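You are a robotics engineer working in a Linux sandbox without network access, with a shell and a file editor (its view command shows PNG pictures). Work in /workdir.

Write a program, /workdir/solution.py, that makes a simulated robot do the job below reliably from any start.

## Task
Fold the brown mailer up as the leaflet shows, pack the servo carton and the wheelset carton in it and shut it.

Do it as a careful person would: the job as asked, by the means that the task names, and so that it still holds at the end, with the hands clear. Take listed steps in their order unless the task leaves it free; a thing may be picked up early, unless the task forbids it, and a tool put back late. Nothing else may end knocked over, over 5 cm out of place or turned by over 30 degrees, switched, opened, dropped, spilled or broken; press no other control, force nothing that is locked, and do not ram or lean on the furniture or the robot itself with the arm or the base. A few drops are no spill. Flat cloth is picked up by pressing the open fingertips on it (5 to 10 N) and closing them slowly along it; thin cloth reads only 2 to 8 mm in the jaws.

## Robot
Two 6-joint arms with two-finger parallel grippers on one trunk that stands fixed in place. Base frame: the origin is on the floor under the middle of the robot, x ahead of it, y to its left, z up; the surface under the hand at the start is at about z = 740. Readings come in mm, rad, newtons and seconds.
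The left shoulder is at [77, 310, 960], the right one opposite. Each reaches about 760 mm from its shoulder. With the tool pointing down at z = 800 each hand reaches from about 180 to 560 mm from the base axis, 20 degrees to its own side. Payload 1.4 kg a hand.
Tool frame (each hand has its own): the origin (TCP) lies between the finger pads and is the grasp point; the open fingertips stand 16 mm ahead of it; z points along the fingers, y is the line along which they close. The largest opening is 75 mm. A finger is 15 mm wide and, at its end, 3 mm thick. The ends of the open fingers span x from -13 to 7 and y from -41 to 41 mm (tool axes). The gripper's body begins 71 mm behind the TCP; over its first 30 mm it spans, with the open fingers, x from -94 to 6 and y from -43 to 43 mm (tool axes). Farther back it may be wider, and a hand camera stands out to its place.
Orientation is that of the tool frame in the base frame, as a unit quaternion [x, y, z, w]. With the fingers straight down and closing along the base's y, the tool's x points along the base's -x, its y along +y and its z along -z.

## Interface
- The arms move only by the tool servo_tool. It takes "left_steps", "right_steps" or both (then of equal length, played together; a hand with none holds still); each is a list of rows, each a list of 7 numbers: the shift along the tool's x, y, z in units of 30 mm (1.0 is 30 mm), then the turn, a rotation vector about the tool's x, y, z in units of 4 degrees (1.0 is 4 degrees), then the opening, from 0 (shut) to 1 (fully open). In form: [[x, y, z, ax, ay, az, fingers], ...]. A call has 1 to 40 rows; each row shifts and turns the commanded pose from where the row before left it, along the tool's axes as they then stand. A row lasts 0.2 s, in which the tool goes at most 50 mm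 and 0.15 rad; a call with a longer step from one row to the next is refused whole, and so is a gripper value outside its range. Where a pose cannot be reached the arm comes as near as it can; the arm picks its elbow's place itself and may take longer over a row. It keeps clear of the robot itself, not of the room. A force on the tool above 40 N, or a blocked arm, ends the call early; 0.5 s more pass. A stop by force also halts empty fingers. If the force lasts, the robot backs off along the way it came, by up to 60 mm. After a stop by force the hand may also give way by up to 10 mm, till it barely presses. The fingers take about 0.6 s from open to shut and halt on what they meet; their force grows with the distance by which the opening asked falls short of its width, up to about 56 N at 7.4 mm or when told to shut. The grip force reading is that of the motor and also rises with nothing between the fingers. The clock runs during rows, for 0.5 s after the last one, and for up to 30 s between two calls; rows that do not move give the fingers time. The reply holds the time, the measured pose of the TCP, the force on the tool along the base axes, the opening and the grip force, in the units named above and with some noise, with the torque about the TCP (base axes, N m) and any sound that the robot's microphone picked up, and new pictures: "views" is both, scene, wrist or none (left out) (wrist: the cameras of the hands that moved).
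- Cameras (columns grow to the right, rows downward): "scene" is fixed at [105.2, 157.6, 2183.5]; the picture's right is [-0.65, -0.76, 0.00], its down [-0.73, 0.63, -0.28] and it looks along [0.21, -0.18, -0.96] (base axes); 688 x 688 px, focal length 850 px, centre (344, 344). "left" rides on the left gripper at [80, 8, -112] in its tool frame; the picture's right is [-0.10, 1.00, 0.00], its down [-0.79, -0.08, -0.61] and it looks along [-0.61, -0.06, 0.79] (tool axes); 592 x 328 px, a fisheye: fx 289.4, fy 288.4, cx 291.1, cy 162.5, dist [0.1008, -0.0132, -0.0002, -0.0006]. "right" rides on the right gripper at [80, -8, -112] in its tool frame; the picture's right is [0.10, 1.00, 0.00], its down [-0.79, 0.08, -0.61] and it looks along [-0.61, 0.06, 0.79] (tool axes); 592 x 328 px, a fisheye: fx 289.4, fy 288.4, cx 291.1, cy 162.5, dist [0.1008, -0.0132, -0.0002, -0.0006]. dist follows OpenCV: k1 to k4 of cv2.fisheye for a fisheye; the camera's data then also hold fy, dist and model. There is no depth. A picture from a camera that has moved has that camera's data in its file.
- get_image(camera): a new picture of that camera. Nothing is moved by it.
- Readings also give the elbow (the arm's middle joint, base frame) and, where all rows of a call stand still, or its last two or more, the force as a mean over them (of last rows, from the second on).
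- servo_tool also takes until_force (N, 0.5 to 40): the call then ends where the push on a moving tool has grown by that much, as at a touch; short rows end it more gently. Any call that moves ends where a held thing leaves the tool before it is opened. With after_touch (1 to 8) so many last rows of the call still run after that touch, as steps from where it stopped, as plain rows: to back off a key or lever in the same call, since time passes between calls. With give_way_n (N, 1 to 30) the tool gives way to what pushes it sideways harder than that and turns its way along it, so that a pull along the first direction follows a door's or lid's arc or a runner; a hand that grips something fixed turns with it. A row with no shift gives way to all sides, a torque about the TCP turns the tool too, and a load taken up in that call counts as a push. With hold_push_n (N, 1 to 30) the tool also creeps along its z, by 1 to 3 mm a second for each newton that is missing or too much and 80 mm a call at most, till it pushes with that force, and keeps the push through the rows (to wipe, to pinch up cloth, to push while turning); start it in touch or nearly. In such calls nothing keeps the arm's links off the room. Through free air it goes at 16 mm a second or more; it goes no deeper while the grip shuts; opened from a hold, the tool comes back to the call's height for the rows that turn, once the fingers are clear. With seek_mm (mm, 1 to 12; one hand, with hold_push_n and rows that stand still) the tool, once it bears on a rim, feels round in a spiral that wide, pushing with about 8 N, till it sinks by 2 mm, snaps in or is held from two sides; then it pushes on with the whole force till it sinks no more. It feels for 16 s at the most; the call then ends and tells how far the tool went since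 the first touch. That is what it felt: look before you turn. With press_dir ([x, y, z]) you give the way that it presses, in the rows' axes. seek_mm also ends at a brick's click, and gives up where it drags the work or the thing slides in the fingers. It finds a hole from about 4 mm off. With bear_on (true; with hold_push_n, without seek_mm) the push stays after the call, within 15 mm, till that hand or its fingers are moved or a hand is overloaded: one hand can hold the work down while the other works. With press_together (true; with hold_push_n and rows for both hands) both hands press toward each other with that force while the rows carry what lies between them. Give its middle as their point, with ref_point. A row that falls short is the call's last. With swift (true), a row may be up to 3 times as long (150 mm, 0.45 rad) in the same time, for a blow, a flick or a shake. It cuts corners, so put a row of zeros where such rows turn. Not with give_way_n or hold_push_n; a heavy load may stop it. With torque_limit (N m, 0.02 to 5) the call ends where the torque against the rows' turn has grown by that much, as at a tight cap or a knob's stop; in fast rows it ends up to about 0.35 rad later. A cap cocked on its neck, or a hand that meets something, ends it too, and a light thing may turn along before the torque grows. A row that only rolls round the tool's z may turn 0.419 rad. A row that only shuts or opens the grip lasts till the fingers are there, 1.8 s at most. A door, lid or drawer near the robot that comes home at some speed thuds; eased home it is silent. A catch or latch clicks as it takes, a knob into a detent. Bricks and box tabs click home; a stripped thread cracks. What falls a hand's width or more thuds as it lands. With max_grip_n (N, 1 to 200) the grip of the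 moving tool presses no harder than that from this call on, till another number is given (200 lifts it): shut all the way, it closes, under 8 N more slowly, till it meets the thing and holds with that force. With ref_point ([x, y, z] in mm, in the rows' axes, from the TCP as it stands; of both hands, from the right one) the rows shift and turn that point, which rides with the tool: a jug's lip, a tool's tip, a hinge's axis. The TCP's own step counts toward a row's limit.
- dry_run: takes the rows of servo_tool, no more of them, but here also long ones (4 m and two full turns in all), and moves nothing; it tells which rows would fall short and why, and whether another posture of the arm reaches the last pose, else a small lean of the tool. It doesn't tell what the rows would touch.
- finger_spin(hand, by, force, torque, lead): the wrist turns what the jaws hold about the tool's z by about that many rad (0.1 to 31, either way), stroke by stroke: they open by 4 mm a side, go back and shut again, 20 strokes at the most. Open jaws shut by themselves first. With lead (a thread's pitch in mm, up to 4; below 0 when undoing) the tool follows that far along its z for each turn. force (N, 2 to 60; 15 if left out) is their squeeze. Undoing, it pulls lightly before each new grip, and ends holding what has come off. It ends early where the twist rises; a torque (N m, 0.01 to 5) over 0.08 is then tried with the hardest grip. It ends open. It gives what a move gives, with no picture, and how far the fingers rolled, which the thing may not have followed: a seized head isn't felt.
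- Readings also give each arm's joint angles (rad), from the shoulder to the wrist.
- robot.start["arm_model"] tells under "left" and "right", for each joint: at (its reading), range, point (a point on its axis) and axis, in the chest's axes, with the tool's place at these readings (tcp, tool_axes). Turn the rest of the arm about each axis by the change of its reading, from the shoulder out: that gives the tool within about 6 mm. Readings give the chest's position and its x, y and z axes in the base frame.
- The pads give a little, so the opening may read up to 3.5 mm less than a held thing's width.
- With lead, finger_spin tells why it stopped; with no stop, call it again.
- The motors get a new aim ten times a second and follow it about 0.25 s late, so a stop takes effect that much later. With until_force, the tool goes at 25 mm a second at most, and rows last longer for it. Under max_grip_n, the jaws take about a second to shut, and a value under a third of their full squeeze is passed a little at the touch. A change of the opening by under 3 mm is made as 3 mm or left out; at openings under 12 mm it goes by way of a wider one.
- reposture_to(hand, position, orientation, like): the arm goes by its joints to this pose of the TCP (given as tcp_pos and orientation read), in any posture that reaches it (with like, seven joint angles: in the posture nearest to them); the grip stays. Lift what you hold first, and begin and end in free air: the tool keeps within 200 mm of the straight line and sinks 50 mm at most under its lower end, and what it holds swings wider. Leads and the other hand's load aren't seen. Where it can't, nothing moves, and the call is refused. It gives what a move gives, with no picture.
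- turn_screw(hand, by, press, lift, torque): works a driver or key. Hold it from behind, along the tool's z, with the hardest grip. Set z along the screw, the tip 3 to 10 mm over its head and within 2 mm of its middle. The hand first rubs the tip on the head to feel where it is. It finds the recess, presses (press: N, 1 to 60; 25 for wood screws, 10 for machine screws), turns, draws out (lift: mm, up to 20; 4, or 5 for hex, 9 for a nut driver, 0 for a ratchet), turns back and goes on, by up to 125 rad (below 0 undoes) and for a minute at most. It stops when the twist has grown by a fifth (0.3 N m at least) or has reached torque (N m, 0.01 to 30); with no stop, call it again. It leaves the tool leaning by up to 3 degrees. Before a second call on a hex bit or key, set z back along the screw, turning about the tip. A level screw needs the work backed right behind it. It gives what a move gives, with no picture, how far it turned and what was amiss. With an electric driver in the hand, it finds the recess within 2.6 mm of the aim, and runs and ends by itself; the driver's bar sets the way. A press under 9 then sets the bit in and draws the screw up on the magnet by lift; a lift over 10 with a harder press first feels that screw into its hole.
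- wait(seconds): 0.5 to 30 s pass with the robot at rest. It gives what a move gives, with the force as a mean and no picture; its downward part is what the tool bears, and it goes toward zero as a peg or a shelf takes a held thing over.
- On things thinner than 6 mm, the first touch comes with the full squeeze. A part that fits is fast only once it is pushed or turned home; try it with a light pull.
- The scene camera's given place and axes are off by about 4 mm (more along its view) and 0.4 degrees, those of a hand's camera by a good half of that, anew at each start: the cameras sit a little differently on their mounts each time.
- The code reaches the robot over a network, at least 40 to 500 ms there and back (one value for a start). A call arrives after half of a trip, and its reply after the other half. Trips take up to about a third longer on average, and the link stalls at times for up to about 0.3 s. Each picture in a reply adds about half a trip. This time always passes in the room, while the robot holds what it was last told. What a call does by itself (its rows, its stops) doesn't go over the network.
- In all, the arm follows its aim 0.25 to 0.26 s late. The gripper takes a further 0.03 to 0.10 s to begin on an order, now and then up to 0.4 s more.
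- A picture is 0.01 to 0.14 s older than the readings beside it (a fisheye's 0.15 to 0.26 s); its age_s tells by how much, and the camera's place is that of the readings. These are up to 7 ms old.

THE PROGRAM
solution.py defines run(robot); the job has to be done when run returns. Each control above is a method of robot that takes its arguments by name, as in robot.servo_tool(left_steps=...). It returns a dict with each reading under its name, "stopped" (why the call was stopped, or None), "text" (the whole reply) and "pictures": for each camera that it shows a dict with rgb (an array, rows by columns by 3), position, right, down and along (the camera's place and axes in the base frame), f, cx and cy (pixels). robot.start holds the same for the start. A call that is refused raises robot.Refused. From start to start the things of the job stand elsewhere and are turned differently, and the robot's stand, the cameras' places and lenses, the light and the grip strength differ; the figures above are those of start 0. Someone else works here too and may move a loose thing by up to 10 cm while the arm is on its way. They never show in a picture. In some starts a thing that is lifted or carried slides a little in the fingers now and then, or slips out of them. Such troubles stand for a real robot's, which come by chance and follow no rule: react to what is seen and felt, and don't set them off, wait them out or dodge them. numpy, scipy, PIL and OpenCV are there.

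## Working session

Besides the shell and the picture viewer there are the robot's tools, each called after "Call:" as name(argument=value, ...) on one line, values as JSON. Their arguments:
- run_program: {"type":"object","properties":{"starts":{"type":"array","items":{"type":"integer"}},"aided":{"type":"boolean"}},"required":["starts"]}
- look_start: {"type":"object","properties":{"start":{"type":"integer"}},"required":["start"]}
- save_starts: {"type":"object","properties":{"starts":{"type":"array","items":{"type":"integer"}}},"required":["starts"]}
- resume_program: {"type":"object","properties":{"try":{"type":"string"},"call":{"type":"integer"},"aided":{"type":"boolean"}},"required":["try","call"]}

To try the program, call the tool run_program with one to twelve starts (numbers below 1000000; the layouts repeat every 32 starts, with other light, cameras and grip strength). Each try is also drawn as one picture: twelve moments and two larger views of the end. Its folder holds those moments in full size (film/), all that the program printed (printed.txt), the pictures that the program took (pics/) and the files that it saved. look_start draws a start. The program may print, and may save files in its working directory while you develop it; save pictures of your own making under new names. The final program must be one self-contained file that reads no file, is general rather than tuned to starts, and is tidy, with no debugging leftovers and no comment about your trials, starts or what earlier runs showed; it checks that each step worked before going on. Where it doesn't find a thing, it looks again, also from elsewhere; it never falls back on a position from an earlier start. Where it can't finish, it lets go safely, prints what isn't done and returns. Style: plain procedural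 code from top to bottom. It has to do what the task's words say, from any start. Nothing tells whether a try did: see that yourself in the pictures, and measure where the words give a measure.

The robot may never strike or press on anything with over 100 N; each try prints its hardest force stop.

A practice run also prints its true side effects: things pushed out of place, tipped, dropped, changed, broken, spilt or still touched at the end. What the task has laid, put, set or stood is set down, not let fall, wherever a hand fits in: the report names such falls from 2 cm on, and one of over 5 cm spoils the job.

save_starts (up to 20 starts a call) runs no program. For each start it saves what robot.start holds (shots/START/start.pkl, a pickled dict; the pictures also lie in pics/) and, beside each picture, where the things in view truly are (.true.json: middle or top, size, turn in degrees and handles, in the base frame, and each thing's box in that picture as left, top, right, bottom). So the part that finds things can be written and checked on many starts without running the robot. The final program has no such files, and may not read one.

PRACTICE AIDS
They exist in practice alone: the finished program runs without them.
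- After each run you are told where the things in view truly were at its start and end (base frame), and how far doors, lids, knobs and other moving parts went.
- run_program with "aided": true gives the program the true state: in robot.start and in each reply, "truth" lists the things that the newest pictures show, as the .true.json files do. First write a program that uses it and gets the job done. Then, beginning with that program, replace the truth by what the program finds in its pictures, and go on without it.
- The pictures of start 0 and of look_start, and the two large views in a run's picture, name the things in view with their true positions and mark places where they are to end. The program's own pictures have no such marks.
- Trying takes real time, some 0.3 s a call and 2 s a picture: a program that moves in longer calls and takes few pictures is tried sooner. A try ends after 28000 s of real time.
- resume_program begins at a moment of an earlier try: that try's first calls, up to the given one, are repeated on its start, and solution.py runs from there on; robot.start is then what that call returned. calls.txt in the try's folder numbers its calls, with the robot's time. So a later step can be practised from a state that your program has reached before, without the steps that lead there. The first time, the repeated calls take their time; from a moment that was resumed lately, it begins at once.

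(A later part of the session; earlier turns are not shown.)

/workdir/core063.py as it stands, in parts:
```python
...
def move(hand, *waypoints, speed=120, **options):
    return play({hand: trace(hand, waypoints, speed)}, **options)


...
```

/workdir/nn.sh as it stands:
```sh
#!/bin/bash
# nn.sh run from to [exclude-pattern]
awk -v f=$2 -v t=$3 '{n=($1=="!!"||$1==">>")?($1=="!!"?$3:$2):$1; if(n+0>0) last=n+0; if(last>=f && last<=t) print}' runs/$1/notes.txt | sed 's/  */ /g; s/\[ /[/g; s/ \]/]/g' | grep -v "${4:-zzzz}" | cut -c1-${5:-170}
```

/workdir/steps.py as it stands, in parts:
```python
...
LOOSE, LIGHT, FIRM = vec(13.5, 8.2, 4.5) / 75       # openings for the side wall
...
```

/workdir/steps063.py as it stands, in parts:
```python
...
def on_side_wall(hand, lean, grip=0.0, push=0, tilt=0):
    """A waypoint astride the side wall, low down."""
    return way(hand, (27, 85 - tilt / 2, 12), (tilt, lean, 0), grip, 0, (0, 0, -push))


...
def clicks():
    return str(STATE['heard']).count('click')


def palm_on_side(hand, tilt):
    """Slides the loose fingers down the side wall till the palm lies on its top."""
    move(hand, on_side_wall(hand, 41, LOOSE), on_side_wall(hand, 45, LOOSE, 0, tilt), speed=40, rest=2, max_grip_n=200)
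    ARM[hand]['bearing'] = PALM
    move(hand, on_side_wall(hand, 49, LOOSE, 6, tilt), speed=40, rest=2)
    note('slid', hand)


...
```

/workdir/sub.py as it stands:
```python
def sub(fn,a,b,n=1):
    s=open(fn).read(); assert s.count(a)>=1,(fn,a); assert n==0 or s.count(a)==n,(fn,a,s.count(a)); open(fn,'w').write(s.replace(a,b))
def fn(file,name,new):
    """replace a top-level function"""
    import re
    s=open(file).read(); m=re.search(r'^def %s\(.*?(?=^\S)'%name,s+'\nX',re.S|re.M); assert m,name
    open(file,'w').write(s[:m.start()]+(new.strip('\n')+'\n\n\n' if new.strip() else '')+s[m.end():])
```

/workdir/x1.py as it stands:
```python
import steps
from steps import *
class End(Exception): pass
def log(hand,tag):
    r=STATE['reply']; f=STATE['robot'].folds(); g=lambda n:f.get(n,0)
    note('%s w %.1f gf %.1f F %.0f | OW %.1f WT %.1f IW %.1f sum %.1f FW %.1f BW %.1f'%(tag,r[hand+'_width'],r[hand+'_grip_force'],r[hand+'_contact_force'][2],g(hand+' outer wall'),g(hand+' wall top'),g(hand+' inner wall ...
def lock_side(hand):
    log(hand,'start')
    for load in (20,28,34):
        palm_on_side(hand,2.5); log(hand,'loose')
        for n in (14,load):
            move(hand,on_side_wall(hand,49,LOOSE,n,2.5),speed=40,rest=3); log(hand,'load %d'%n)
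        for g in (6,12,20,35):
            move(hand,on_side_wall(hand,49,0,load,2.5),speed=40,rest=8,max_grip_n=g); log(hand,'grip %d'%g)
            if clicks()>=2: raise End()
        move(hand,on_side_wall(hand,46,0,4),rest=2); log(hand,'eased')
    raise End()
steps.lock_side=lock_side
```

Call:
resume_program(try="063_start29", call=244, aided=true)

```text
start 29: the program ran to its end; ended at 622 s after 27 calls; force stops 0; side effects: swap box front is still touched; swap box left side is still touched; swap box left inner is still touched; picture: runs/065_start29/film.png
truly, at the start (base frame, mm): brown mailer middle [346.0, 86.0, 741.0], turned -59.0 degrees; servo carton middle [350.0, 422.0, 750.0], turned 166.0 degrees; brown mailer inside top [349.0, 88.0, 743.0], turned -59.0 degrees; wheelset carton middle [372.0, -293.0, 749.0], turned -167.0 degrees; brown mailer right front ear middle [328.0, -51.0, 741.0], turned to -0.0 degrees (shut 90.0, open 0.0); brown mailer right outer wall middle [408.0, -18.0, 741.0], turned to -0.0 degrees (shut 90.0, open 0.0); brown mailer right wall top middle [426.0, -48.0, 741.0], turned to 0.0 degrees (shut 90.0, open 0.0); brown mailer left back ear middle [363.0, 223.0, 741.0], turned to 0.0 degrees (shut 90.0, open 0.0); brown mailer right inner wall middle [444.0, -79.0, 741.0], turned to 0.0 degrees (shut 90.0, open 0.0); brown mailer front wall middle [272.0, 42.0, 741.0], turned to 0.0 degrees (shut 90.0, open 0.0); brown mailer left lid wing middle [441.0, 261.0, 741.0], turned to 0.0 degrees (shut 90.0, open 0.0); brown mailer left wall top middle [265.0, 221.0, 741.0], turned to 0.0 degrees (shut 90.0, open 0.0); brown mailer left inner wall middle [247.0, 251.0, 741.0], turned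 to 0.0 degrees (shut 90.0, open 0.0); brown mailer left outer wall middle [283.0, 190.0, 741.0], turned to -0.0 degrees (shut 90.0, open 0.0); brown mailer right back ear middle [474.0, 37.0, 741.0], turned to 0.0 degrees (shut 90.0, open 0.0); brown mailer back wall middle [420.0, 131.0, 741.0], turned to -0.0 degrees (shut 90.0, open 0.0)
truly, at the end (base frame, mm): brown mailer middle [435.0, -8.0, 741.0], turned -94.0 degrees; servo carton middle [408.0, 399.0, 750.0], turned 180.0 degrees; brown mailer inside top [439.0, -8.0, 743.0], turned -94.0 degrees; wheelset carton middle [407.0, -403.0, 749.0], turned 179.0 degrees; brown mailer left back ear middle [475.0, 74.0, 776.0], turned to 89.9 degrees (shut 90.0, open 0.0); brown mailer left inner wall middle [440.0, 73.0, 777.0], turned to 109.9 degrees (shut 90.0, open 0.0); brown mailer left outer wall middle [440.0, 80.0, 774.0], turned to 90.3 degrees (shut 90.0, open 0.0); brown mailer left wall top middle [440.0, 76.0, 808.0], turned to 70.2 degrees (shut 90.0, open 0.0); brown mailer right front ear middle [400.0, -92.0, 772.0], turned to 86.6 degrees (shut 90.0, open 0.0); brown mailer left front ear middle [411.0, 79.0, 772.0], turned to 89.8 degrees (shut 90.0, open 0.0); brown mailer front wall middle [381.0, -5.0, 774.0], turned to 90.7 degrees (shut 90.0, open 0.0); brown mailer back wall middle [493.0, -12.0, 774.0], turned to 81.9 degrees (shut 90.0, open 0.0); brown mailer left lid wing middle [506.0, 89.0, 858.0], turned to 1.4 degrees (shut 90.0, open 0.0); brown mailer right back ear middle [464.0, -95.0, 776.0], turned to 88.9 degrees (shut 90.0, open 0.0); brown mailer right outer wall middle [427.0, -129.0, 742.0], turned to 0.3 degrees (shut 90.0, open 0.0); brown mailer lid middle [500.0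, -12.0, 858.0], turned to 5.4 degrees (shut 90.0, open 0.0)
truly, parts that move: brown mailer right front ear turns from 90 (shut) to 0 (open) degrees: -0 at the start, -3.6 to 147.2 on the way, 86.6 at the end; brown mailer right outer wall turns from 90 (shut) to 0 (open) degrees: -0 at the start, -0 to 2.3 on the way, 0.3 at the end; brown mailer right wall top turns from 90 (shut) to 0 (open) degrees: 0 at the start, -0.2 to 0 on the way, -0.2 at the end; brown mailer left back ear turns from 90 (shut) to 0 (open) degrees: 0 at the start, -0.9 to 153.3 on the way, 89.9 at the end; brown mailer right inner wall turns from 90 (shut) to 0 (open) degrees: 0 at the start, 0 to 0.2 on the way, 0.2 at the end; brown mailer front wall turns from 90 (shut) to 0 (open) degrees: 0 at the start, -0.1 to 136.5 on the way, 90.7 at the end; brown mailer left lid wing turns from 90 (shut) to 0 (open) degrees: 0 at the start, 0 to 7.7 on the way, 1.4 at the end; brown mailer left wall top turns from 90 (shut) to 0 (open) degrees: 0 at the start, 0 to 71.4 on the way, 70.2 at the end
```

```bash
cd /workdir; ./nn.sh 065_start29 244 400 " ~ " 200
```

```text
244 522 squeezed 35: 8.6 gf 40.8 l [18.1 84.7 10.4] f [3.3 -0.4 -2.6]
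244 522 start w 8.6 gf 40.8 F 9 | OW 90.4 WT 57.2 IW 122.2 sum 179.4 FW 90.8 BW 79.9 l [18.1 84.7 10.4] f [3.3 -0.4 -2.6]
246 542 slid l [29.6 81.9 22.2] f [4.6 -1.1 -8.5]
246 542 loose w 13.4 gf 1.3 F 16 | OW 90.0 WT 63.2 IW 111.3 sum 174.5 FW 90.7 BW 80.9 l [29.6 81.9 22.2] f [4.6 -1.1 -8.5]
247 545 load 14 w 13.4 gf 0.7 F 24 | OW 89.9 WT 68.2 IW 106.5 sum 174.7 FW 90.7 BW 81.4 l [28.4 81.2 20.] f [5.4 -0.7 -14.7]
248 548 load 20 w 13.4 gf 0.8 F 27 | OW 89.8 WT 70.3 IW 104.5 sum 174.8 FW 90.7 BW 81.8 l [24.1 84.1 13.4] f [5. -0.3 -17.8]
249 551 grip 6 w 13.1 gf 3.7 F 27 | OW 89.9 WT 70.3 IW 104.5 sum 174.8 FW 90.7 BW 82.0 l [24.8 83.6 14.] f [5. -0.3 -17.8]
250 554 grip 12 w 12.5 gf 8.5 F 28 | OW 90.1 WT 69.9 IW 105.1 sum 175.0 FW 90.7 BW 82.0 l [24.4 83.9 13.1] f [4.9 -0.3 -17.7]
251 557 grip 20 w 12.2 gf 16.0 F 28 | OW 90.3 WT 69.5 IW 106.0 sum 175.5 FW 90.7 BW 82.0 l [24.3 83.6 13.] f [4.8 -0.2 -17.6]
252 561 grip 35 w 10.2 gf 34.6 F 28 | OW 90.4 WT 69.0 IW 108.6 sum 177.6 FW 90.7 BW 81.9 l [24.5 84.3 13.6] f [4.8 -0.4 -17.6]
253 563 eased w 8.6 gf 34.0 F 9 | OW 90.4 WT 69.7 IW 110.3 sum 180.0 FW 90.7 BW 81.9 l [31.7 84.8 22.6] f [6.5 -1.7 -11.7]
255 568 slid l [33.9 81.5 23.4] f [2.7 -0.8 -7.5]
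255 568 loose w 13.1 gf 0.5 F 15 | OW 89.8 WT 67.1 IW 108.1 sum 175.2 FW 90.8 BW 81.4 l [33.9 81.5 23.4] f [2.7 -0.8 -7.5]
256 571 load 14 w 13.1 gf 0.9 F 22 | OW 89.9 WT 69.9 IW 105.3 sum 175.2 FW 90.7 BW 81.7 l [31.8 80.9 20.2] f [3. -0.3 -12.5]
257 575 load 28 w 13.1 gf 0.6 F 31 | OW 89.8 WT 70.1 IW 105.1 sum 175.2 FW 90.7 BW 81.9 l [24.9 81.9 10.6] f [2.7 0.8 -20.]
258 582 grip 6 w 12.5 gf 2.6 F 32 | OW 89.9 WT 69.9 IW 105.6 sum 175.5 FW 90.7 BW 82.0 l [24.6 82.2 9.8] f [2.5 0.9 -19.9]
259 585 grip 12 w 12.2 gf 8.2 F 31 | OW 90.2 WT 69.5 IW 106.2 sum 175.7 FW 90.7 BW 82.0 l [24.6 82.3 9.8] f [2.6 0.8 -19.9]
260 589 grip 20 w 11.5 gf 16.5 F 32 | OW 90.3 WT 69.2 IW 106.9 sum 176.1 FW 90.7 BW 81.9 l [24.6 82.4 9.8] f [2.6 0.8 -20.]
261 592 grip 35 w 10.9 gf 31.0 F 33 | OW 90.3 WT 69.1 IW 107.6 sum 176.7 FW 90.7 BW 81.9 l [24.8 82. 10.5] f [2.8 0.8 -20.1]
262 594 eased w 8.6 gf 32.1 F 8 | OW 90.3 WT 70.3 IW 109.7 sum 180.0 FW 90.8 BW 81.9 l [35.5 84.4 23.] f [4.4 -1.5 -10.1]
264 599 slid l [34.9 81.3 22.7] f [1.3 -0.4 -6.1]
264 599 loose w 13.8 gf 0.7 F 14 | OW 89.6 WT 70.5 IW 103.9 sum 174.4 FW 90.7 BW 81.4 l [34.9 81.3 22.7] f [1.3 -0.4 -6.1]
265 602 load 14 w 13.8 gf 0.1 F 20 | OW 89.6 WT 71.1 IW 103.3 sum 174.4 FW 90.7 BW 81.5 l [33.1 80.6 20.4] f [1.8 -0. -11.3]
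266 606 load 34 w 13.8 gf 0.3 F 35 | OW 89.5 WT 71.4 IW 103.0 sum 174.4 FW 90.7 BW 81.6 l [24.9 80.7 9.3] f [1.7 1.5 -22.3]
267 610 grip 6 w 13.4 gf 3.8 F 35 | OW 89.6 WT 71.3 IW 103.1 sum 174.4 FW 90.7 BW 81.6 l [24.5 81.7 8.7] f [0.8 1.7 -21.4]
268 612 grip 12 w 13.1 gf 8.9 F 37 | OW 89.8 WT 70.9 IW 103.5 sum 174.4 FW 90.7 BW 81.6 l [24.2 81.9 7.8] f [0.7 1.7 -21.2]
269 615 grip 20 w 12.8 gf 15.2 F 36 | OW 89.9 WT 70.6 IW 104.1 sum 174.7 FW 90.7 BW 81.6 l [24.1 80.9 8.7] f [1.6 1.6 -22.2]
270 618 grip 35 w 12.2 gf 30.8 F 38 | OW 90.0 WT 70.1 IW 105.4 sum 175.5 FW 90.7 BW 81.7 l [24.1 80.9 8.7] f [1.6 1.5 -22.3]
271 621 eased w 8.6 gf 32.1 F 7 | OW 90.3 WT 70.2 IW 109.9 sum 180.1 FW 90.7 BW 81.9 l [36.3 84.7 23.] f [4.4 -1.5 -10.4]
```

```bash
cd /workdir && python3 - <<'E'
from sub import *
s=open('x1.py').read(); s=s[:s.index('def lock_side')]
open('x1.py','w').write(s+'''
def lock_side(hand):
    log(hand,'start')
    for grip,tilt in ((0,2.5),(6.5/75,2.5),(LIGHT,2.5),(9.3/75,2.5),(LIGHT,-2)):
        palm_on_side(hand,tilt); log(hand,'loose')
        for n in (2,2,12,22,34,2,34):
            move(hand,on_side_wall(hand,49,grip,n,tilt),speed=40,rest=3); log(hand,'g %.1f load %d'%(grip*75,n))
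            if clicks()>=2: raise End()
        move(hand,on_side_wall(hand,46,grip,4),rest=2); log(hand,'eased')
    raise End()
steps.lock_side=lock_side
''')
E
```

```text
(no output)
```

Call:
resume_program(try="063_start29", call=244, aided=true)

```text
start 29: the program ran to its end; ended at 649 s after 35 calls; force stops 0; side effects: swap box front is still touched; swap box left side is still touched; swap box left inner is still touched; swap box left roll is still touched; picture: runs/066_start29/film.png
truly, at the start (base frame, mm): brown mailer middle [346.0, 86.0, 741.0], turned -59.0 degrees; servo carton middle [350.0, 422.0, 750.0], turned 166.0 degrees; brown mailer inside top [349.0, 88.0, 743.0], turned -59.0 degrees; wheelset carton middle [372.0, -293.0, 749.0], turned -167.0 degrees; brown mailer right front ear middle [328.0, -51.0, 741.0], turned to -0.0 degrees (shut 90.0, open 0.0); brown mailer right outer wall middle [408.0, -18.0, 741.0], turned to -0.0 degrees (shut 90.0, open 0.0); brown mailer right wall top middle [426.0, -48.0, 741.0], turned to 0.0 degrees (shut 90.0, open 0.0); brown mailer left back ear middle [363.0, 223.0, 741.0], turned to 0.0 degrees (shut 90.0, open 0.0); brown mailer right inner wall middle [444.0, -79.0, 741.0], turned to 0.0 degrees (shut 90.0, open 0.0); brown mailer front wall middle [272.0, 42.0, 741.0], turned to 0.0 degrees (shut 90.0, open 0.0); brown mailer left lid wing middle [441.0, 261.0, 741.0], turned to 0.0 degrees (shut 90.0, open 0.0); brown mailer left wall top middle [265.0, 221.0, 741.0], turned to 0.0 degrees (shut 90.0, open 0.0); brown mailer left inner wall middle [247.0, 251.0, 741.0], turned to 0.0 degrees (shut 90.0, open 0.0); brown mailer left outer wall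 middle [283.0, 190.0, 741.0], turned to -0.0 degrees (shut 90.0, open 0.0); brown mailer right back ear middle [474.0, 37.0, 741.0], turned to 0.0 degrees (shut 90.0, open 0.0); brown mailer back wall middle [420.0, 131.0, 741.0], turned to -0.0 degrees (shut 90.0, open 0.0)
truly, at the end (base frame, mm): brown mailer middle [436.0, -8.0, 742.0], turned -93.0 degrees; servo carton middle [408.0, 399.0, 750.0], turned 180.0 degrees; brown mailer inside top [440.0, -8.0, 743.0], turned -93.0 degrees; wheelset carton middle [407.0, -403.0, 749.0], turned 179.0 degrees; brown mailer left back ear middle [472.0, 76.0, 774.0], turned to 89.5 degrees (shut 90.0, open 0.0); brown mailer left outer wall middle [441.0, 81.0, 774.0], turned to 89.6 degrees (shut 90.0, open 0.0); brown mailer left inner wall middle [440.0, 74.0, 775.0], turned to 97.0 degrees (shut 90.0, open 0.0); brown mailer left wall top middle [441.0, 77.0, 807.0], turned to 83.5 degrees (shut 90.0, open 0.0); brown mailer right front ear middle [401.0, -92.0, 772.0], turned to 86.5 degrees (shut 90.0, open 0.0); brown mailer left front ear middle [411.0, 79.0, 772.0], turned to 89.5 degrees (shut 90.0, open 0.0); brown mailer front wall middle [382.0, -4.0, 774.0], turned to 90.6 degrees (shut 90.0, open 0.0); brown mailer back wall middle [491.0, -11.0, 774.0], turned to 87.9 degrees (shut 90.0, open 0.0); brown mailer left lid wing middle [494.0, 90.0, 859.0], turned to 1.4 degrees (shut 90.0, open 0.0); brown mailer right back ear middle [462.0, -95.0, 774.0], turned to 88.9 degrees (shut 90.0, open 0.0); brown mailer right outer wall middle [428.0, -128.0, 742.0], turned to 0.3 degrees (shut 90.0, open 0.0); brown mailer lid middle [489.0, -11.0, 859.0], turned to 5.1 degrees (shut 90.0, open 0.0)
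truly, parts that move: brown mailer right front ear turns from 90 (shut) to 0 (open) degrees: -0 at the start, -0 to 86.6 on the way, 86.5 at the end; brown mailer right outer wall turns from 90 (shut) to 0 (open) degrees: -0 at the start, -0 to 0.3 on the way, 0.3 at the end; brown mailer right wall top turns from 90 (shut) to 0 (open) degrees: 0 at the start, -0.2 to 0 on the way, -0.2 at the end; brown mailer left back ear turns from 90 (shut) to 0 (open) degrees: 0 at the start, 0 to 90 on the way, 89.5 at the end; brown mailer right inner wall turns from 90 (shut) to 0 (open) degrees: 0 at the start, 0 to 0 on the way, 0 at the end; brown mailer front wall turns from 90 (shut) to 0 (open) degrees: 0 at the start, 0 to 91.3 on the way, 90.6 at the end; brown mailer left lid wing turns from 90 (shut) to 0 (open) degrees: 0 at the start, 0 to 1.4 on the way, 1.4 at the end; brown mailer left wall top turns from 90 (shut) to 0 (open) degrees: 0 at the start, 0 to 83.5 on the way, 83.5 at the end
```

```bash
cd /workdir; ./nn.sh 066_start29 244 400 " ~ \|slid" 200
```

```text
244 522 squeezed 35: 8.6 gf 40.8 l [18.1 84.7 10.4] f [3.3 -0.4 -2.6]
244 522 start w 8.6 gf 40.8 F 9 | OW 90.4 WT 57.2 IW 122.2 sum 179.4 FW 90.8 BW 79.9 l [18.1 84.7 10.4] f [3.3 -0.4 -2.6]
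246 542 loose w 13.4 gf 1.4 F 16 | OW 90.0 WT 63.3 IW 111.2 sum 174.5 FW 90.8 BW 80.9 l [29.2 81.8 21.9] f [4.5 -1. -8.3]
247 545 g 0.0 load 2 w 8.6 gf 58.1 F 14 | OW 90.1 WT 66.8 IW 113.1 sum 179.9 FW 90.8 BW 81.3 l [30.7 84.3 23.] f [6.2 -2.1 -8.5]
248 547 g 0.0 load 2 w 8.6 gf 57.9 F 14 | OW 90.1 WT 66.9 IW 113.0 sum 179.9 FW 90.8 BW 81.5 l [30.7 84.4 23.] f [6.3 -2.1 -8.6]
249 550 g 0.0 load 12 w 8.3 gf 57.8 F 22 | OW 90.1 WT 67.1 IW 112.9 sum 180.0 FW 90.8 BW 81.6 l [28.5 82.9 20.1] f [6.7 -1.5 -14.7]
250 553 g 0.0 load 22 w 8.3 gf 58.0 F 29 | OW 90.1 WT 67.3 IW 112.7 sum 180.0 FW 90.7 BW 81.6 l [21.9 84.7 11.3] f [6.3 -0.6 -19.9]
251 556 g 0.0 load 34 w 8.3 gf 57.9 F 39 | OW 90.0 WT 67.5 IW 112.5 sum 180.0 FW 90.7 BW 81.7 l [19.6 84.8 7.5] f [4.9 0.6 -25.3]
252 562 g 0.0 load 2 w 8.3 gf 57.9 F 15 | OW 90.1 WT 67.7 IW 112.3 sum 180.0 FW 90.8 BW 81.7 l [30.5 84.3 22.6] f [7.2 -2.3 -9.7]
253 568 g 0.0 load 34 w 8.3 gf 58.3 F 38 | OW 90.0 WT 67.9 IW 112.1 sum 180.0 FW 90.7 BW 81.7 l [19.7 85.2 7.6] f [5. 0.5 -25.4]
254 571 eased w 8.6 gf 58.0 F 7 | OW 90.4 WT 68.8 IW 111.2 sum 180.0 FW 90.7 BW 81.8 l [32.5 84.8 22.7] f [6.1 -1.6 -12.]
256 576 loose w 13.8 gf 0.3 F 14 | OW 89.7 WT 65.4 IW 108.7 sum 174.1 FW 90.6 BW 81.2 l [34.9 81.5 23.2] f [0.3 -0.1 -5.3]
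257 578 g 6.5 load 2 w 9.0 gf 37.4 F 11 | OW 90.0 WT 69.3 IW 110.7 sum 180.0 FW 90.7 BW 81.6 l [36. 83. 24.4] f [2.9 -1.3 -6.4]
258 580 g 6.5 load 2 w 9.0 gf 36.8 F 11 | OW 90.0 WT 69.4 IW 110.6 sum 180.0 FW 90.7 BW 81.8 l [36. 83.1 24.4] f [3. -1.4 -6.5]
259 583 g 6.5 load 12 w 9.0 gf 36.2 F 20 | OW 90.0 WT 69.6 IW 110.4 sum 180.0 FW 90.7 BW 81.9 l [33.7 82.2 21.5] f [3.3 -0.8 -12.2]
260 586 g 6.5 load 22 w 8.6 gf 36.8 F 27 | OW 90.0 WT 70.0 IW 110.1 sum 180.1 FW 90.6 BW 81.9 l [27.2 84.5 12.4] f [2.7 0. -16.9]
261 590 g 6.5 load 34 w 8.6 gf 36.4 F 35 | OW 90.0 WT 70.3 IW 109.8 sum 180.1 FW 90.6 BW 82.0 l [25.6 84.1 9.1] f [1.3 1.1 -22.2]
262 595 g 6.5 load 2 w 8.6 gf 36.0 F 12 | OW 90.0 WT 70.6 IW 109.5 sum 180.1 FW 90.6 BW 82.0 l [35.5 83.3 23.6] f [4.1 -1.7 -7.6]
263 601 g 6.5 load 34 w 8.6 gf 36.1 F 34 | OW 89.9 WT 70.9 IW 109.2 sum 180.1 FW 90.6 BW 82.0 l [24.9 83.7 8.8] f [2.1 1. -23.]
264 604 eased w 8.6 gf 36.6 F 9 | OW 90.4 WT 71.9 IW 108.2 sum 180.1 FW 90.6 BW 82.1 l [36.8 84.6 23.5] f [5.3 -1.7 -11.8]
266 609 loose w 12.8 gf 0.0 F 14 | OW 89.7 WT 69.9 IW 106.3 sum 176.2 FW 90.6 BW 81.7 l [35.6 82.1 23.2] f [0.4 -0.3 -5.7]
267 611 g 8.2 load 2 w 9.9 gf 24.3 F 12 | OW 89.9 WT 69.4 IW 109.4 sum 178.8 FW 90.6 BW 81.7 l [36.6 83. 24.4] f [1. -0.8 -4.4]
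268 613 g 8.2 load 2 w 9.6 gf 24.7 F 11 | OW 89.9 WT 69.3 IW 109.5 sum 178.8 FW 90.6 BW 81.7 l [36.7 83.4 24.5] f [1.2 -1. -4.7]
269 616 g 8.2 load 12 w 9.0 gf 20.9 F 19 | OW 90.0 WT 70.0 IW 110.1 sum 180.1 FW 90.6 BW 81.9 l [34.5 82.6 21.7] f [1.7 -0.5 -10.6]
270 620 g 8.2 load 22 w 9.0 gf 19.9 F 26 | OW 89.9 WT 70.7 IW 109.4 sum 180.1 FW 90.5 BW 82.0 l [28.4 84.1 13.] f [1.5 0.3 -15.7]
271 623 g 8.2 load 34 w 9.0 gf 19.8 F 34 | OW 89.9 WT 71.9 IW 108.3 sum 180.2 FW 90.5 BW 82.1 l [25.7 83.8 8.7] f [0.9 1.2 -21.8]
272 628 g 8.2 load 2 w 9.0 gf 19.7 F 13 | OW 89.9 WT 73.0 IW 107.1 sum 180.1 FW 90.6 BW 82.3 l [36.3 83.3 23.4] f [2.8 -1.4 -6.5]
273 634 g 8.2 load 34 w 9.0 gf 20.3 F 35 | OW 89.8 WT 74.8 IW 105.4 sum 180.2 FW 90.6 BW 82.4 l [25.8 83.9 8.2] f [0.8 1.3 -21.8]
274 637 eased w 9.0 gf 20.6 F 9 | OW 90.4 WT 77.8 IW 102.5 sum 180.3 FW 90.6 BW 82.6 l [37.2 84.5 22.5] f [3.5 -1.4 -9.3]
276 642 loose w 13.1 gf 0.0 F 14 | OW 89.6 WT 80.2 IW 99.0 sum 179.2 FW 90.6 BW 82.5 l [33.4 82.4 21.3] f [0.3 -0.1 -5.]
!! stopped 277 stopped in row 6 (left hand): the held thing left the tool; the commanded pose is now the measured one
 >> 277 ['heard: click, click']
279 648 g 9.3 load 2 w 8.6 gf 56.7 F 9 | OW 89.6 WT 83.5 IW 97.0 sum 180.5 FW 90.6 BW 87.9 l [34.4 83.1 22.9] f [4.3 -1.6 -7.6]
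```

```bash
cd /workdir && python3 - <<'E'
from sub import *
s=open('x1.py').read(); s=s[:s.index('def lock_side')]
open('x1.py','w').write(s+'''
def lock_side(hand):
    log(hand,'start')
    for tilt in (2.5,2.5):
        palm_on_side(hand,tilt); log(hand,'loose')
        for grip,g,n in ((0,25,2),(0,25,24),(0,14,24),(0,8,24),(0,5,24),(0,3,24),(LOOSE,25,24),(LOOSE,25,8),(0,25,8)):
            move(hand,on_side_wall(hand,49,grip,n,tilt),speed=40,rest=5,max_grip_n=g); log(hand,'g %.1f %d load %d'%(grip*75,g,n))
        if clicks()>=2: raise End()
    raise End()
steps.lock_side=lock_side
''')
E
```

```text
(no output)
```

Call:
resume_program(try="063_start29", call=244, aided=true)

```text
start 29: the program ran to its end; ended at 601 s after 22 calls; force stops 0; side effects: swap box front is still touched; swap box left side is still touched; swap box left inner is still touched; swap box left roll is still touched; picture: runs/067_start29/film.png
truly, at the start (base frame, mm): brown mailer middle [346.0, 86.0, 741.0], turned -59.0 degrees; servo carton middle [350.0, 422.0, 750.0], turned 166.0 degrees; brown mailer inside top [349.0, 88.0, 743.0], turned -59.0 degrees; wheelset carton middle [372.0, -293.0, 749.0], turned -167.0 degrees; brown mailer right front ear middle [328.0, -51.0, 741.0], turned to -0.0 degrees (shut 90.0, open 0.0); brown mailer right outer wall middle [408.0, -18.0, 741.0], turned to -0.0 degrees (shut 90.0, open 0.0); brown mailer right wall top middle [426.0, -48.0, 741.0], turned to 0.0 degrees (shut 90.0, open 0.0); brown mailer left back ear middle [363.0, 223.0, 741.0], turned to 0.0 degrees (shut 90.0, open 0.0); brown mailer right inner wall middle [444.0, -79.0, 741.0], turned to 0.0 degrees (shut 90.0, open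 0.0); brown mailer front wall middle [272.0, 42.0, 741.0], turned to 0.0 degrees (shut 90.0, open 0.0); brown mailer left lid wing middle [441.0, 261.0, 741.0], turned to 0.0 degrees (shut 90.0, open 0.0); brown mailer left wall top middle [265.0, 221.0, 741.0], turned to 0.0 degrees (shut 90.0, open 0.0); brown mailer left inner wall middle [247.0, 251.0, 741.0], turned to 0.0 degrees (shut 90.0, open 0.0); brown mailer left outer wall middle [283.0, 190.0, 741.0], turned to -0.0 degrees (shut 90.0, open 0.0); brown mailer right back ear middle [474.0, 37.0, 741.0], turned to 0.0 degrees (shut 90.0, open 0.0); brown mailer back wall middle [420.0, 131.0, 741.0], turned to -0.0 degrees (shut 90.0, open 0.0)
truly, at the end (base frame, mm): brown mailer middle [435.0, -8.0, 741.0], turned -94.0 degrees; servo carton middle [408.0, 399.0, 750.0], turned 180.0 degrees; brown mailer inside top [439.0, -8.0, 743.0], turned -94.0 degrees; wheelset carton middle [407.0, -403.0, 749.0], turned 179.0 degrees; brown mailer left back ear middle [472.0, 75.0, 774.0], turned to 89.5 degrees (shut 90.0, open 0.0); brown mailer left inner wall middle [440.0, 74.0, 775.0], turned to 93.8 degrees (shut 90.0, open 0.0); brown mailer left outer wall middle [441.0, 80.0, 774.0], turned to 89.7 degrees (shut 90.0, open 0.0); brown mailer left wall top middle [441.0, 77.0, 807.0], turned to 86.6 degrees (shut 90.0, open 0.0); brown mailer right front ear middle [400.0, -92.0, 772.0], turned to 86.6 degrees (shut 90.0, open 0.0); brown mailer left front ear middle [411.0, 79.0, 772.0], turned to 89.5 degrees (shut 90.0, open 0.0); brown mailer front wall middle [382.0, -5.0, 774.0], turned to 90.7 degrees (shut 90.0, open 0.0); brown mailer left lid wing middle [495.0, 89.0, 859.0], turned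 to 1.4 degrees (shut 90.0, open 0.0); brown mailer back wall middle [490.0, -12.0, 774.0], turned to 87.7 degrees (shut 90.0, open 0.0); brown mailer right back ear middle [461.0, -95.0, 774.0], turned to 88.9 degrees (shut 90.0, open 0.0); brown mailer right outer wall middle [427.0, -129.0, 742.0], turned to 0.3 degrees (shut 90.0, open 0.0); brown mailer lid middle [489.0, -12.0, 859.0], turned to 5.1 degrees (shut 90.0, open 0.0)
truly, parts that move: brown mailer right front ear turns from 90 (shut) to 0 (open) degrees: -0 at the start, -0 to 86.6 on the way, 86.6 at the end; brown mailer right outer wall turns from 90 (shut) to 0 (open) degrees: -0 at the start, -0 to 0.3 on the way, 0.3 at the end; brown mailer right wall top turns from 90 (shut) to 0 (open) degrees: 0 at the start, -0.2 to 0 on the way, -0.2 at the end; brown mailer left back ear turns from 90 (shut) to 0 (open) degrees: 0 at the start, 0 to 91.3 on the way, 89.5 at the end; brown mailer right inner wall turns from 90 (shut) to 0 (open) degrees: 0 at the start, 0 to 0 on the way, 0 at the end; brown mailer front wall turns from 90 (shut) to 0 (open) degrees: 0 at the start, 0 to 91.2 on the way, 90.7 at the end; brown mailer left lid wing turns from 90 (shut) to 0 (open) degrees: 0 at the start, 0 to 1.4 on the way, 1.4 at the end; brown mailer left wall top turns from 90 (shut) to 0 (open) degrees: 0 at the start, 0 to 86.6 on the way, 86.6 at the end
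```

```bash
cd /workdir; ./nn.sh 067_start29 244 400 " ~ \|slid" 200
```

```text
244 522 squeezed 35: 8.6 gf 40.8 l [18.1 84.7 10.4] f [3.3 -0.4 -2.6]
244 522 start w 8.6 gf 40.8 F 9 | OW 90.4 WT 57.2 IW 122.2 sum 179.4 FW 90.8 BW 79.9 l [18.1 84.7 10.4] f [3.3 -0.4 -2.6]
246 542 loose w 13.4 gf 1.4 F 16 | OW 90.0 WT 63.3 IW 111.2 sum 174.5 FW 90.8 BW 80.9 l [29.2 81.8 21.9] f [4.5 -1. -8.3]
247 545 g 0.0 25 load 2 w 9.0 gf 21.9 F 15 | OW 90.1 WT 66.4 IW 113.5 sum 179.9 FW 90.8 BW 81.4 l [30.5 82.8 23.2] f [6.6 -2. -9.]
248 550 g 0.0 25 load 24 w 9.0 gf 21.2 F 29 | OW 90.1 WT 67.0 IW 112.9 sum 179.9 FW 90.8 BW 81.6 l [21.8 85. 10.9] f [5.2 -0.2 -19.7]
249 552 g 0.0 14 load 24 w 9.0 gf 21.6 F 29 | OW 90.1 WT 67.3 IW 112.6 sum 179.9 FW 90.8 BW 81.6 l [21.8 85. 10.9] f [5.2 -0.2 -19.7]
250 555 g 0.0 8 load 24 w 9.0 gf 21.0 F 29 | OW 90.1 WT 67.6 IW 112.4 sum 180.0 FW 90.8 BW 81.7 l [21.6 85.1 10.5] f [5.1 -0.2 -19.7]
251 557 g 0.0 5 load 24 w 9.0 gf 20.8 F 29 | OW 90.1 WT 67.9 IW 112.1 sum 180.0 FW 90.8 BW 81.7 l [21.8 85. 10.6] f [5.1 -0.2 -19.7]
252 560 g 0.0 3 load 24 w 9.0 gf 21.0 F 29 | OW 90.0 WT 68.2 IW 111.8 sum 180.0 FW 90.8 BW 81.7 l [21.9 85.2 10.7] f [5.2 -0.2 -19.8]
253 562 g 13.5 25 load 24 w 13.8 gf 0.1 F 28 | OW 89.6 WT 71.1 IW 103.5 sum 174.6 FW 90.8 BW 81.7 l [22. 83.5 10.8] f [6.3 -0.3 -21.3]
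254 566 g 13.5 25 load 8 w 14.1 gf 0.9 F 19 | OW 89.6 WT 71.1 IW 103.4 sum 174.5 FW 90.8 BW 81.7 l [30.4 82.1 21.9] f [7.1 -1.7 -13.4]
255 569 g 0.0 25 load 8 w 11.5 gf 21.7 F 21 | OW 90.4 WT 69.0 IW 107.0 sum 176.0 FW 90.8 BW 81.7 l [30.6 82.5 21.9] f [6.7 -1.7 -13.]
257 574 loose w 13.8 gf 1.0 F 14 | OW 90.4 WT 66.8 IW 107.6 sum 174.4 FW 90.7 BW 81.4 l [35.4 80.2 23.3] f [0.9 -0.2 -5.9]
258 577 g 0.0 25 load 2 w 9.0 gf 24.6 F 12 | OW 90.0 WT 69.8 IW 110.3 sum 180.1 FW 90.8 BW 81.8 l [35.9 82.7 24.3] f [2.8 -1.3 -6.2]
259 582 g 0.0 25 load 24 w 9.0 gf 24.3 F 27 | OW 90.0 WT 70.5 IW 109.6 sum 180.1 FW 90.7 BW 82.0 l [26.8 83.8 11.5] f [2.1 0.4 -17.3]
260 585 g 0.0 14 load 24 w 9.0 gf 23.7 F 28 | OW 89.9 WT 70.7 IW 109.3 sum 180.0 FW 90.7 BW 82.0 l [26.8 83.8 11.5] f [2.1 0.4 -17.3]
261 587 g 0.0 8 load 24 w 9.0 gf 24.6 F 26 | OW 89.9 WT 71.0 IW 109.1 sum 180.1 FW 90.7 BW 82.0 l [26.8 83.8 11.5] f [2.1 0.4 -17.3]
262 589 g 0.0 5 load 24 w 9.0 gf 24.2 F 27 | OW 89.9 WT 71.2 IW 108.9 sum 180.1 FW 90.7 BW 82.1 l [26.8 83.8 11.5] f [2.1 0.4 -17.3]
263 592 g 0.0 3 load 24 w 9.0 gf 25.0 F 27 | OW 89.9 WT 71.4 IW 108.7 sum 180.1 FW 90.7 BW 82.1 l [26.5 83.4 11.6] f [3. 0.2 -18.3]
 >> 264 ['heard: click, click']
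264 594 g 13.5 25 load 24 w 13.8 gf 0.1 F 25 | OW 89.6 WT 80.6 IW 98.9 sum 179.5 FW 90.7 BW 82.6 l [28. 82.9 11.7] f [2.5 0.3 -18.1]
265 598 g 13.5 25 load 8 w 13.8 gf 0.0 F 14 | OW 89.6 WT 85.1 IW 95.3 sum 180.4 FW 90.7 BW 87.5 l [35.2 81.4 21.4] f [3.6 -1. -11.]
266 601 g 0.0 25 load 8 w 9.0 gf 27.1 F 13 | OW 89.7 WT 86.6 IW 93.8 sum 180.4 FW 90.7 BW 87.7 l [34.9 82.4 21.4] f [5.2 -1.5 -12.7]
```

```bash
cd /workdir && python3 - <<'E'
from sub import *
s=open('x1.py').read(); s=s[:s.index('def lock_side')]
open('x1.py','w').write(s+'''
def lock_side(hand):
    log(hand,'start')
    for tilt in (2.5,2.5):
        palm_on_side(hand,tilt); log(hand,'loose')
        for lean,grip,g,n in ((46,LOOSE,7,-1),(46,0,7,-1),(46,0,7,-1),(49,0,7,12),(49,0,7,26),(49,0,7,26),(49,LOOSE,25,26),(49,LOOSE,25,8),(49,0,25,8)):
            move(hand,on_side_wall(hand,lean,grip,n,tilt),speed=40,rest=4,max_grip_n=g); log(hand,'g %.1f %d load %d'%(grip*75,g,n))
        if clicks()>=2: raise End()
    raise End()
steps.lock_side=lock_side
''')
E
```

```text
(no output)
```

Call:
resume_program(try="063_start29", call=244, aided=true)

```text
start 29: the program ran to its end; ended at 600 s after 22 calls; force stops 0; side effects: swap box front is still touched; swap box left side is still touched; swap box left inner is still touched; swap box left roll is still touched; picture: runs/068_start29/film.png
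truly, at the start (base frame, mm): brown mailer middle [346.0, 86.0, 741.0], turned -59.0 degrees; servo carton middle [350.0, 422.0, 750.0], turned 166.0 degrees; brown mailer inside top [349.0, 88.0, 743.0], turned -59.0 degrees; wheelset carton middle [372.0, -293.0, 749.0], turned -167.0 degrees; brown mailer right front ear middle [328.0, -51.0, 741.0], turned to -0.0 degrees (shut 90.0, open 0.0); brown mailer right outer wall middle [408.0, -18.0, 741.0], turned to -0.0 degrees (shut 90.0, open 0.0); brown mailer right wall top middle [426.0, -48.0, 741.0], turned to 0.0 degrees (shut 90.0, open 0.0); brown mailer left back ear middle [363.0, 223.0, 741.0], turned to 0.0 degrees (shut 90.0, open 0.0); brown mailer right inner wall middle [444.0, -79.0, 741.0], turned to 0.0 degrees (shut 90.0, open 0.0); brown mailer front wall middle [272.0, 42.0, 741.0], turned to 0.0 degrees (shut 90.0, open 0.0); brown mailer left lid wing middle [441.0, 261.0, 741.0], turned to 0.0 degrees (shut 90.0, open 0.0); brown mailer left wall top middle [265.0, 221.0, 741.0], turned to 0.0 degrees (shut 90.0, open 0.0); brown mailer left inner wall middle [247.0, 251.0, 741.0], turned to 0.0 degrees (shut 90.0, open 0.0); brown mailer left outer wall middle [283.0, 190.0, 741.0], turned to -0.0 degrees (shut 90.0, open 0.0); brown mailer right back ear middle [474.0, 37.0, 741.0], turned to 0.0 degrees (shut 90.0, open 0.0); brown mailer back wall middle [420.0, 131.0, 741.0], turned to -0.0 degrees (shut 90.0, open 0.0)
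truly, at the end (base frame, mm): brown mailer middle [434.0, -8.0, 741.0], turned -93.0 degrees; servo carton middle [408.0, 399.0, 750.0], turned 180.0 degrees; brown mailer inside top [438.0, -8.0, 743.0], turned -93.0 degrees; wheelset carton middle [407.0, -403.0, 749.0], turned 179.0 degrees; brown mailer left back ear middle [471.0, 75.0, 773.0], turned to 89.5 degrees (shut 90.0, open 0.0); brown mailer left outer wall middle [440.0, 81.0, 774.0], turned to 89.8 degrees (shut 90.0, open 0.0); brown mailer left inner wall middle [439.0, 74.0, 775.0], turned to 91.3 degrees (shut 90.0, open 0.0); brown mailer left wall top middle [439.0, 77.0, 807.0], turned to 89.1 degrees (shut 90.0, open 0.0); brown mailer right front ear middle [399.0, -92.0, 772.0], turned to 86.6 degrees (shut 90.0, open 0.0); brown mailer left front ear middle [410.0, 79.0, 772.0], turned to 89.5 degrees (shut 90.0, open 0.0); brown mailer front wall middle [381.0, -5.0, 774.0], turned to 90.8 degrees (shut 90.0, open 0.0); brown mailer back wall middle [489.0, -11.0, 774.0], turned to 87.9 degrees (shut 90.0, open 0.0); brown mailer left lid wing middle [493.0, 90.0, 859.0], turned to 1.4 degrees (shut 90.0, open 0.0); brown mailer right back ear middle [460.0, -95.0, 773.0], turned to 88.9 degrees (shut 90.0, open 0.0); brown mailer right outer wall middle [427.0, -128.0, 742.0], turned to 0.3 degrees (shut 90.0, open 0.0); brown mailer lid middle [488.0, -11.0, 859.0], turned to 5.1 degrees (shut 90.0, open 0.0)
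truly, parts that move: brown mailer right front ear turns from 90 (shut) to 0 (open) degrees: -0 at the start, -0 to 86.6 on the way, 86.6 at the end; brown mailer right outer wall turns from 90 (shut) to 0 (open) degrees: -0 at the start, -0 to 0.3 on the way, 0.3 at the end; brown mailer right wall top turns from 90 (shut) to 0 (open) degrees: 0 at the start, -0.2 to 0 on the way, -0.2 at the end; brown mailer left back ear turns from 90 (shut) to 0 (open) degrees: 0 at the start, 0 to 90.3 on the way, 89.5 at the end; brown mailer right inner wall turns from 90 (shut) to 0 (open) degrees: 0 at the start, 0 to 0 on the way, 0 at the end; brown mailer front wall turns from 90 (shut) to 0 (open) degrees: 0 at the start, 0 to 91.3 on the way, 90.8 at the end; brown mailer left lid wing turns from 90 (shut) to 0 (open) degrees: 0 at the start, 0 to 1.4 on the way, 1.4 at the end; brown mailer left wall top turns from 90 (shut) to 0 (open) degrees: 0 at the start, 0 to 89.1 on the way, 89.1 at the end
```

```bash
cd /workdir; ./nn.sh 068_start29 244 400 " ~ \|slid" 200
```

```text
244 522 squeezed 35: 8.6 gf 40.8 l [18.1 84.7 10.4] f [3.3 -0.4 -2.6]
244 522 start w 8.6 gf 40.8 F 9 | OW 90.4 WT 57.2 IW 122.2 sum 179.4 FW 90.8 BW 79.9 l [18.1 84.7 10.4] f [3.3 -0.4 -2.6]
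246 542 loose w 13.4 gf 1.3 F 16 | OW 90.0 WT 63.2 IW 111.4 sum 174.6 FW 90.8 BW 80.9 l [29.3 81.5 21.9] f [4.5 -1. -8.1]
247 545 g 13.5 7 load -1 w 13.4 gf 1.4 F 1 | OW 89.9 WT 60.7 IW 113.6 sum 174.3 FW 90.9 BW 80.9 l [32.1 81.9 23.1] f [2.8 -1. -3.7]
248 548 g 0.0 7 load -1 w 9.9 gf 5.5 F 1 | OW 90.4 WT 60.3 IW 119.0 sum 179.3 FW 90.9 BW 80.9 l [31.7 82.4 22.8] f [3.2 -1.2 -3.7]
249 550 g 0.0 7 load -1 w 9.9 gf 5.1 F 1 | OW 90.4 WT 60.4 IW 119.0 sum 179.4 FW 90.9 BW 80.9 l [31.5 82.5 22.7] f [3.2 -1.2 -3.7]
250 554 g 0.0 7 load 12 w 9.9 gf 4.4 F 23 | OW 90.1 WT 67.2 IW 112.7 sum 179.9 FW 90.7 BW 81.2 l [30.7 82.2 20.9] f [3.2 -0.6 -10.9]
251 557 g 0.0 7 load 26 w 9.0 gf 30.8 F 30 | OW 90.0 WT 70.2 IW 109.9 sum 180.1 FW 90.7 BW 81.8 l [23. 84.1 9.6] f [2.9 0.5 -18.6]
252 559 g 0.0 7 load 26 w 9.0 gf 30.4 F 30 | OW 90.0 WT 70.5 IW 109.6 sum 180.1 FW 90.7 BW 81.9 l [23.1 84.4 9.6] f [3. 0.4 -18.8]
253 562 g 13.5 25 load 26 w 13.8 gf 0.1 F 30 | OW 89.8 WT 70.1 IW 108.5 sum 178.6 FW 90.7 BW 82.0 l [23.1 83.1 9.8] f [3.9 0.4 -19.9]
254 566 g 13.5 25 load 8 w 13.8 gf 0.4 F 18 | OW 89.8 WT 69.8 IW 108.6 sum 178.4 FW 90.8 BW 82.0 l [32.5 81.3 22.5] f [5.2 -1.3 -11.8]
255 568 g 0.0 25 load 8 w 9.9 gf 22.0 F 18 | OW 90.4 WT 68.8 IW 109.7 sum 178.5 FW 90.8 BW 81.9 l [32.4 82.4 22.4] f [5.6 -1.5 -12.3]
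257 574 loose w 13.8 gf 0.6 F 14 | OW 89.7 WT 66.4 IW 107.9 sum 174.3 FW 90.7 BW 81.3 l [34.6 81.6 22.8] f [0.4 -0.2 -5.]
258 577 g 13.5 7 load -1 w 14.1 gf 0.8 F -1 | OW 89.7 WT 65.8 IW 108.4 sum 174.2 FW 90.8 BW 81.4 l [36. 81.6 23.7] f [2.9 -1.2 -5.]
259 579 g 0.0 7 load -1 w 9.9 gf 6.9 F -1 | OW 90.2 WT 64.5 IW 115.3 sum 179.8 FW 90.8 BW 81.3 l [36.1 82.7 23.] f [1. -0.9 -2.2]
260 582 g 0.0 7 load -1 w 9.9 gf 6.6 F -2 | OW 90.2 WT 64.5 IW 115.3 sum 179.8 FW 90.8 BW 81.3 l [35.7 82.8 22.7] f [1. -0.9 -2.1]
261 585 g 0.0 7 load 12 w 9.9 gf 6.4 F 21 | OW 90.1 WT 70.2 IW 109.8 sum 180.0 FW 91.2 BW 81.6 l [32.5 82.2 20.] f [1.4 -0.2 -9.]
 >> 262 ['heard: click, click']
262 589 g 0.0 7 load 26 w 9.6 gf 6.2 F 28 | OW 89.7 WT 80.7 IW 99.6 sum 180.3 FW 90.9 BW 82.7 l [26.2 83.4 9.7] f [1.2 0.8 -17.1]
263 591 g 0.0 7 load 26 w 9.6 gf 6.1 F 26 | OW 89.6 WT 84.2 IW 96.2 sum 180.4 FW 90.9 BW 87.8 l [26.3 83.7 9.5] f [1.3 0.8 -17.2]
264 593 g 13.5 25 load 26 w 13.4 gf 0.1 F 26 | OW 89.6 WT 88.3 IW 92.1 sum 180.4 FW 90.8 BW 87.9 l [26.5 82.7 8.9] f [1.5 0.8 -17.8]
265 598 g 13.5 25 load 8 w 13.4 gf 0.0 F 14 | OW 89.6 WT 88.3 IW 92.1 sum 180.4 FW 90.8 BW 87.9 l [35.1 82.1 20.9] f [2.7 -0.8 -9.7]
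266 600 g 0.0 25 load 8 w 9.0 gf 26.6 F 15 | OW 89.8 WT 89.1 IW 91.3 sum 180.4 FW 90.8 BW 87.9 l [35.6 83.2 21.3] f [3.5 -1.3 -10.8]
```

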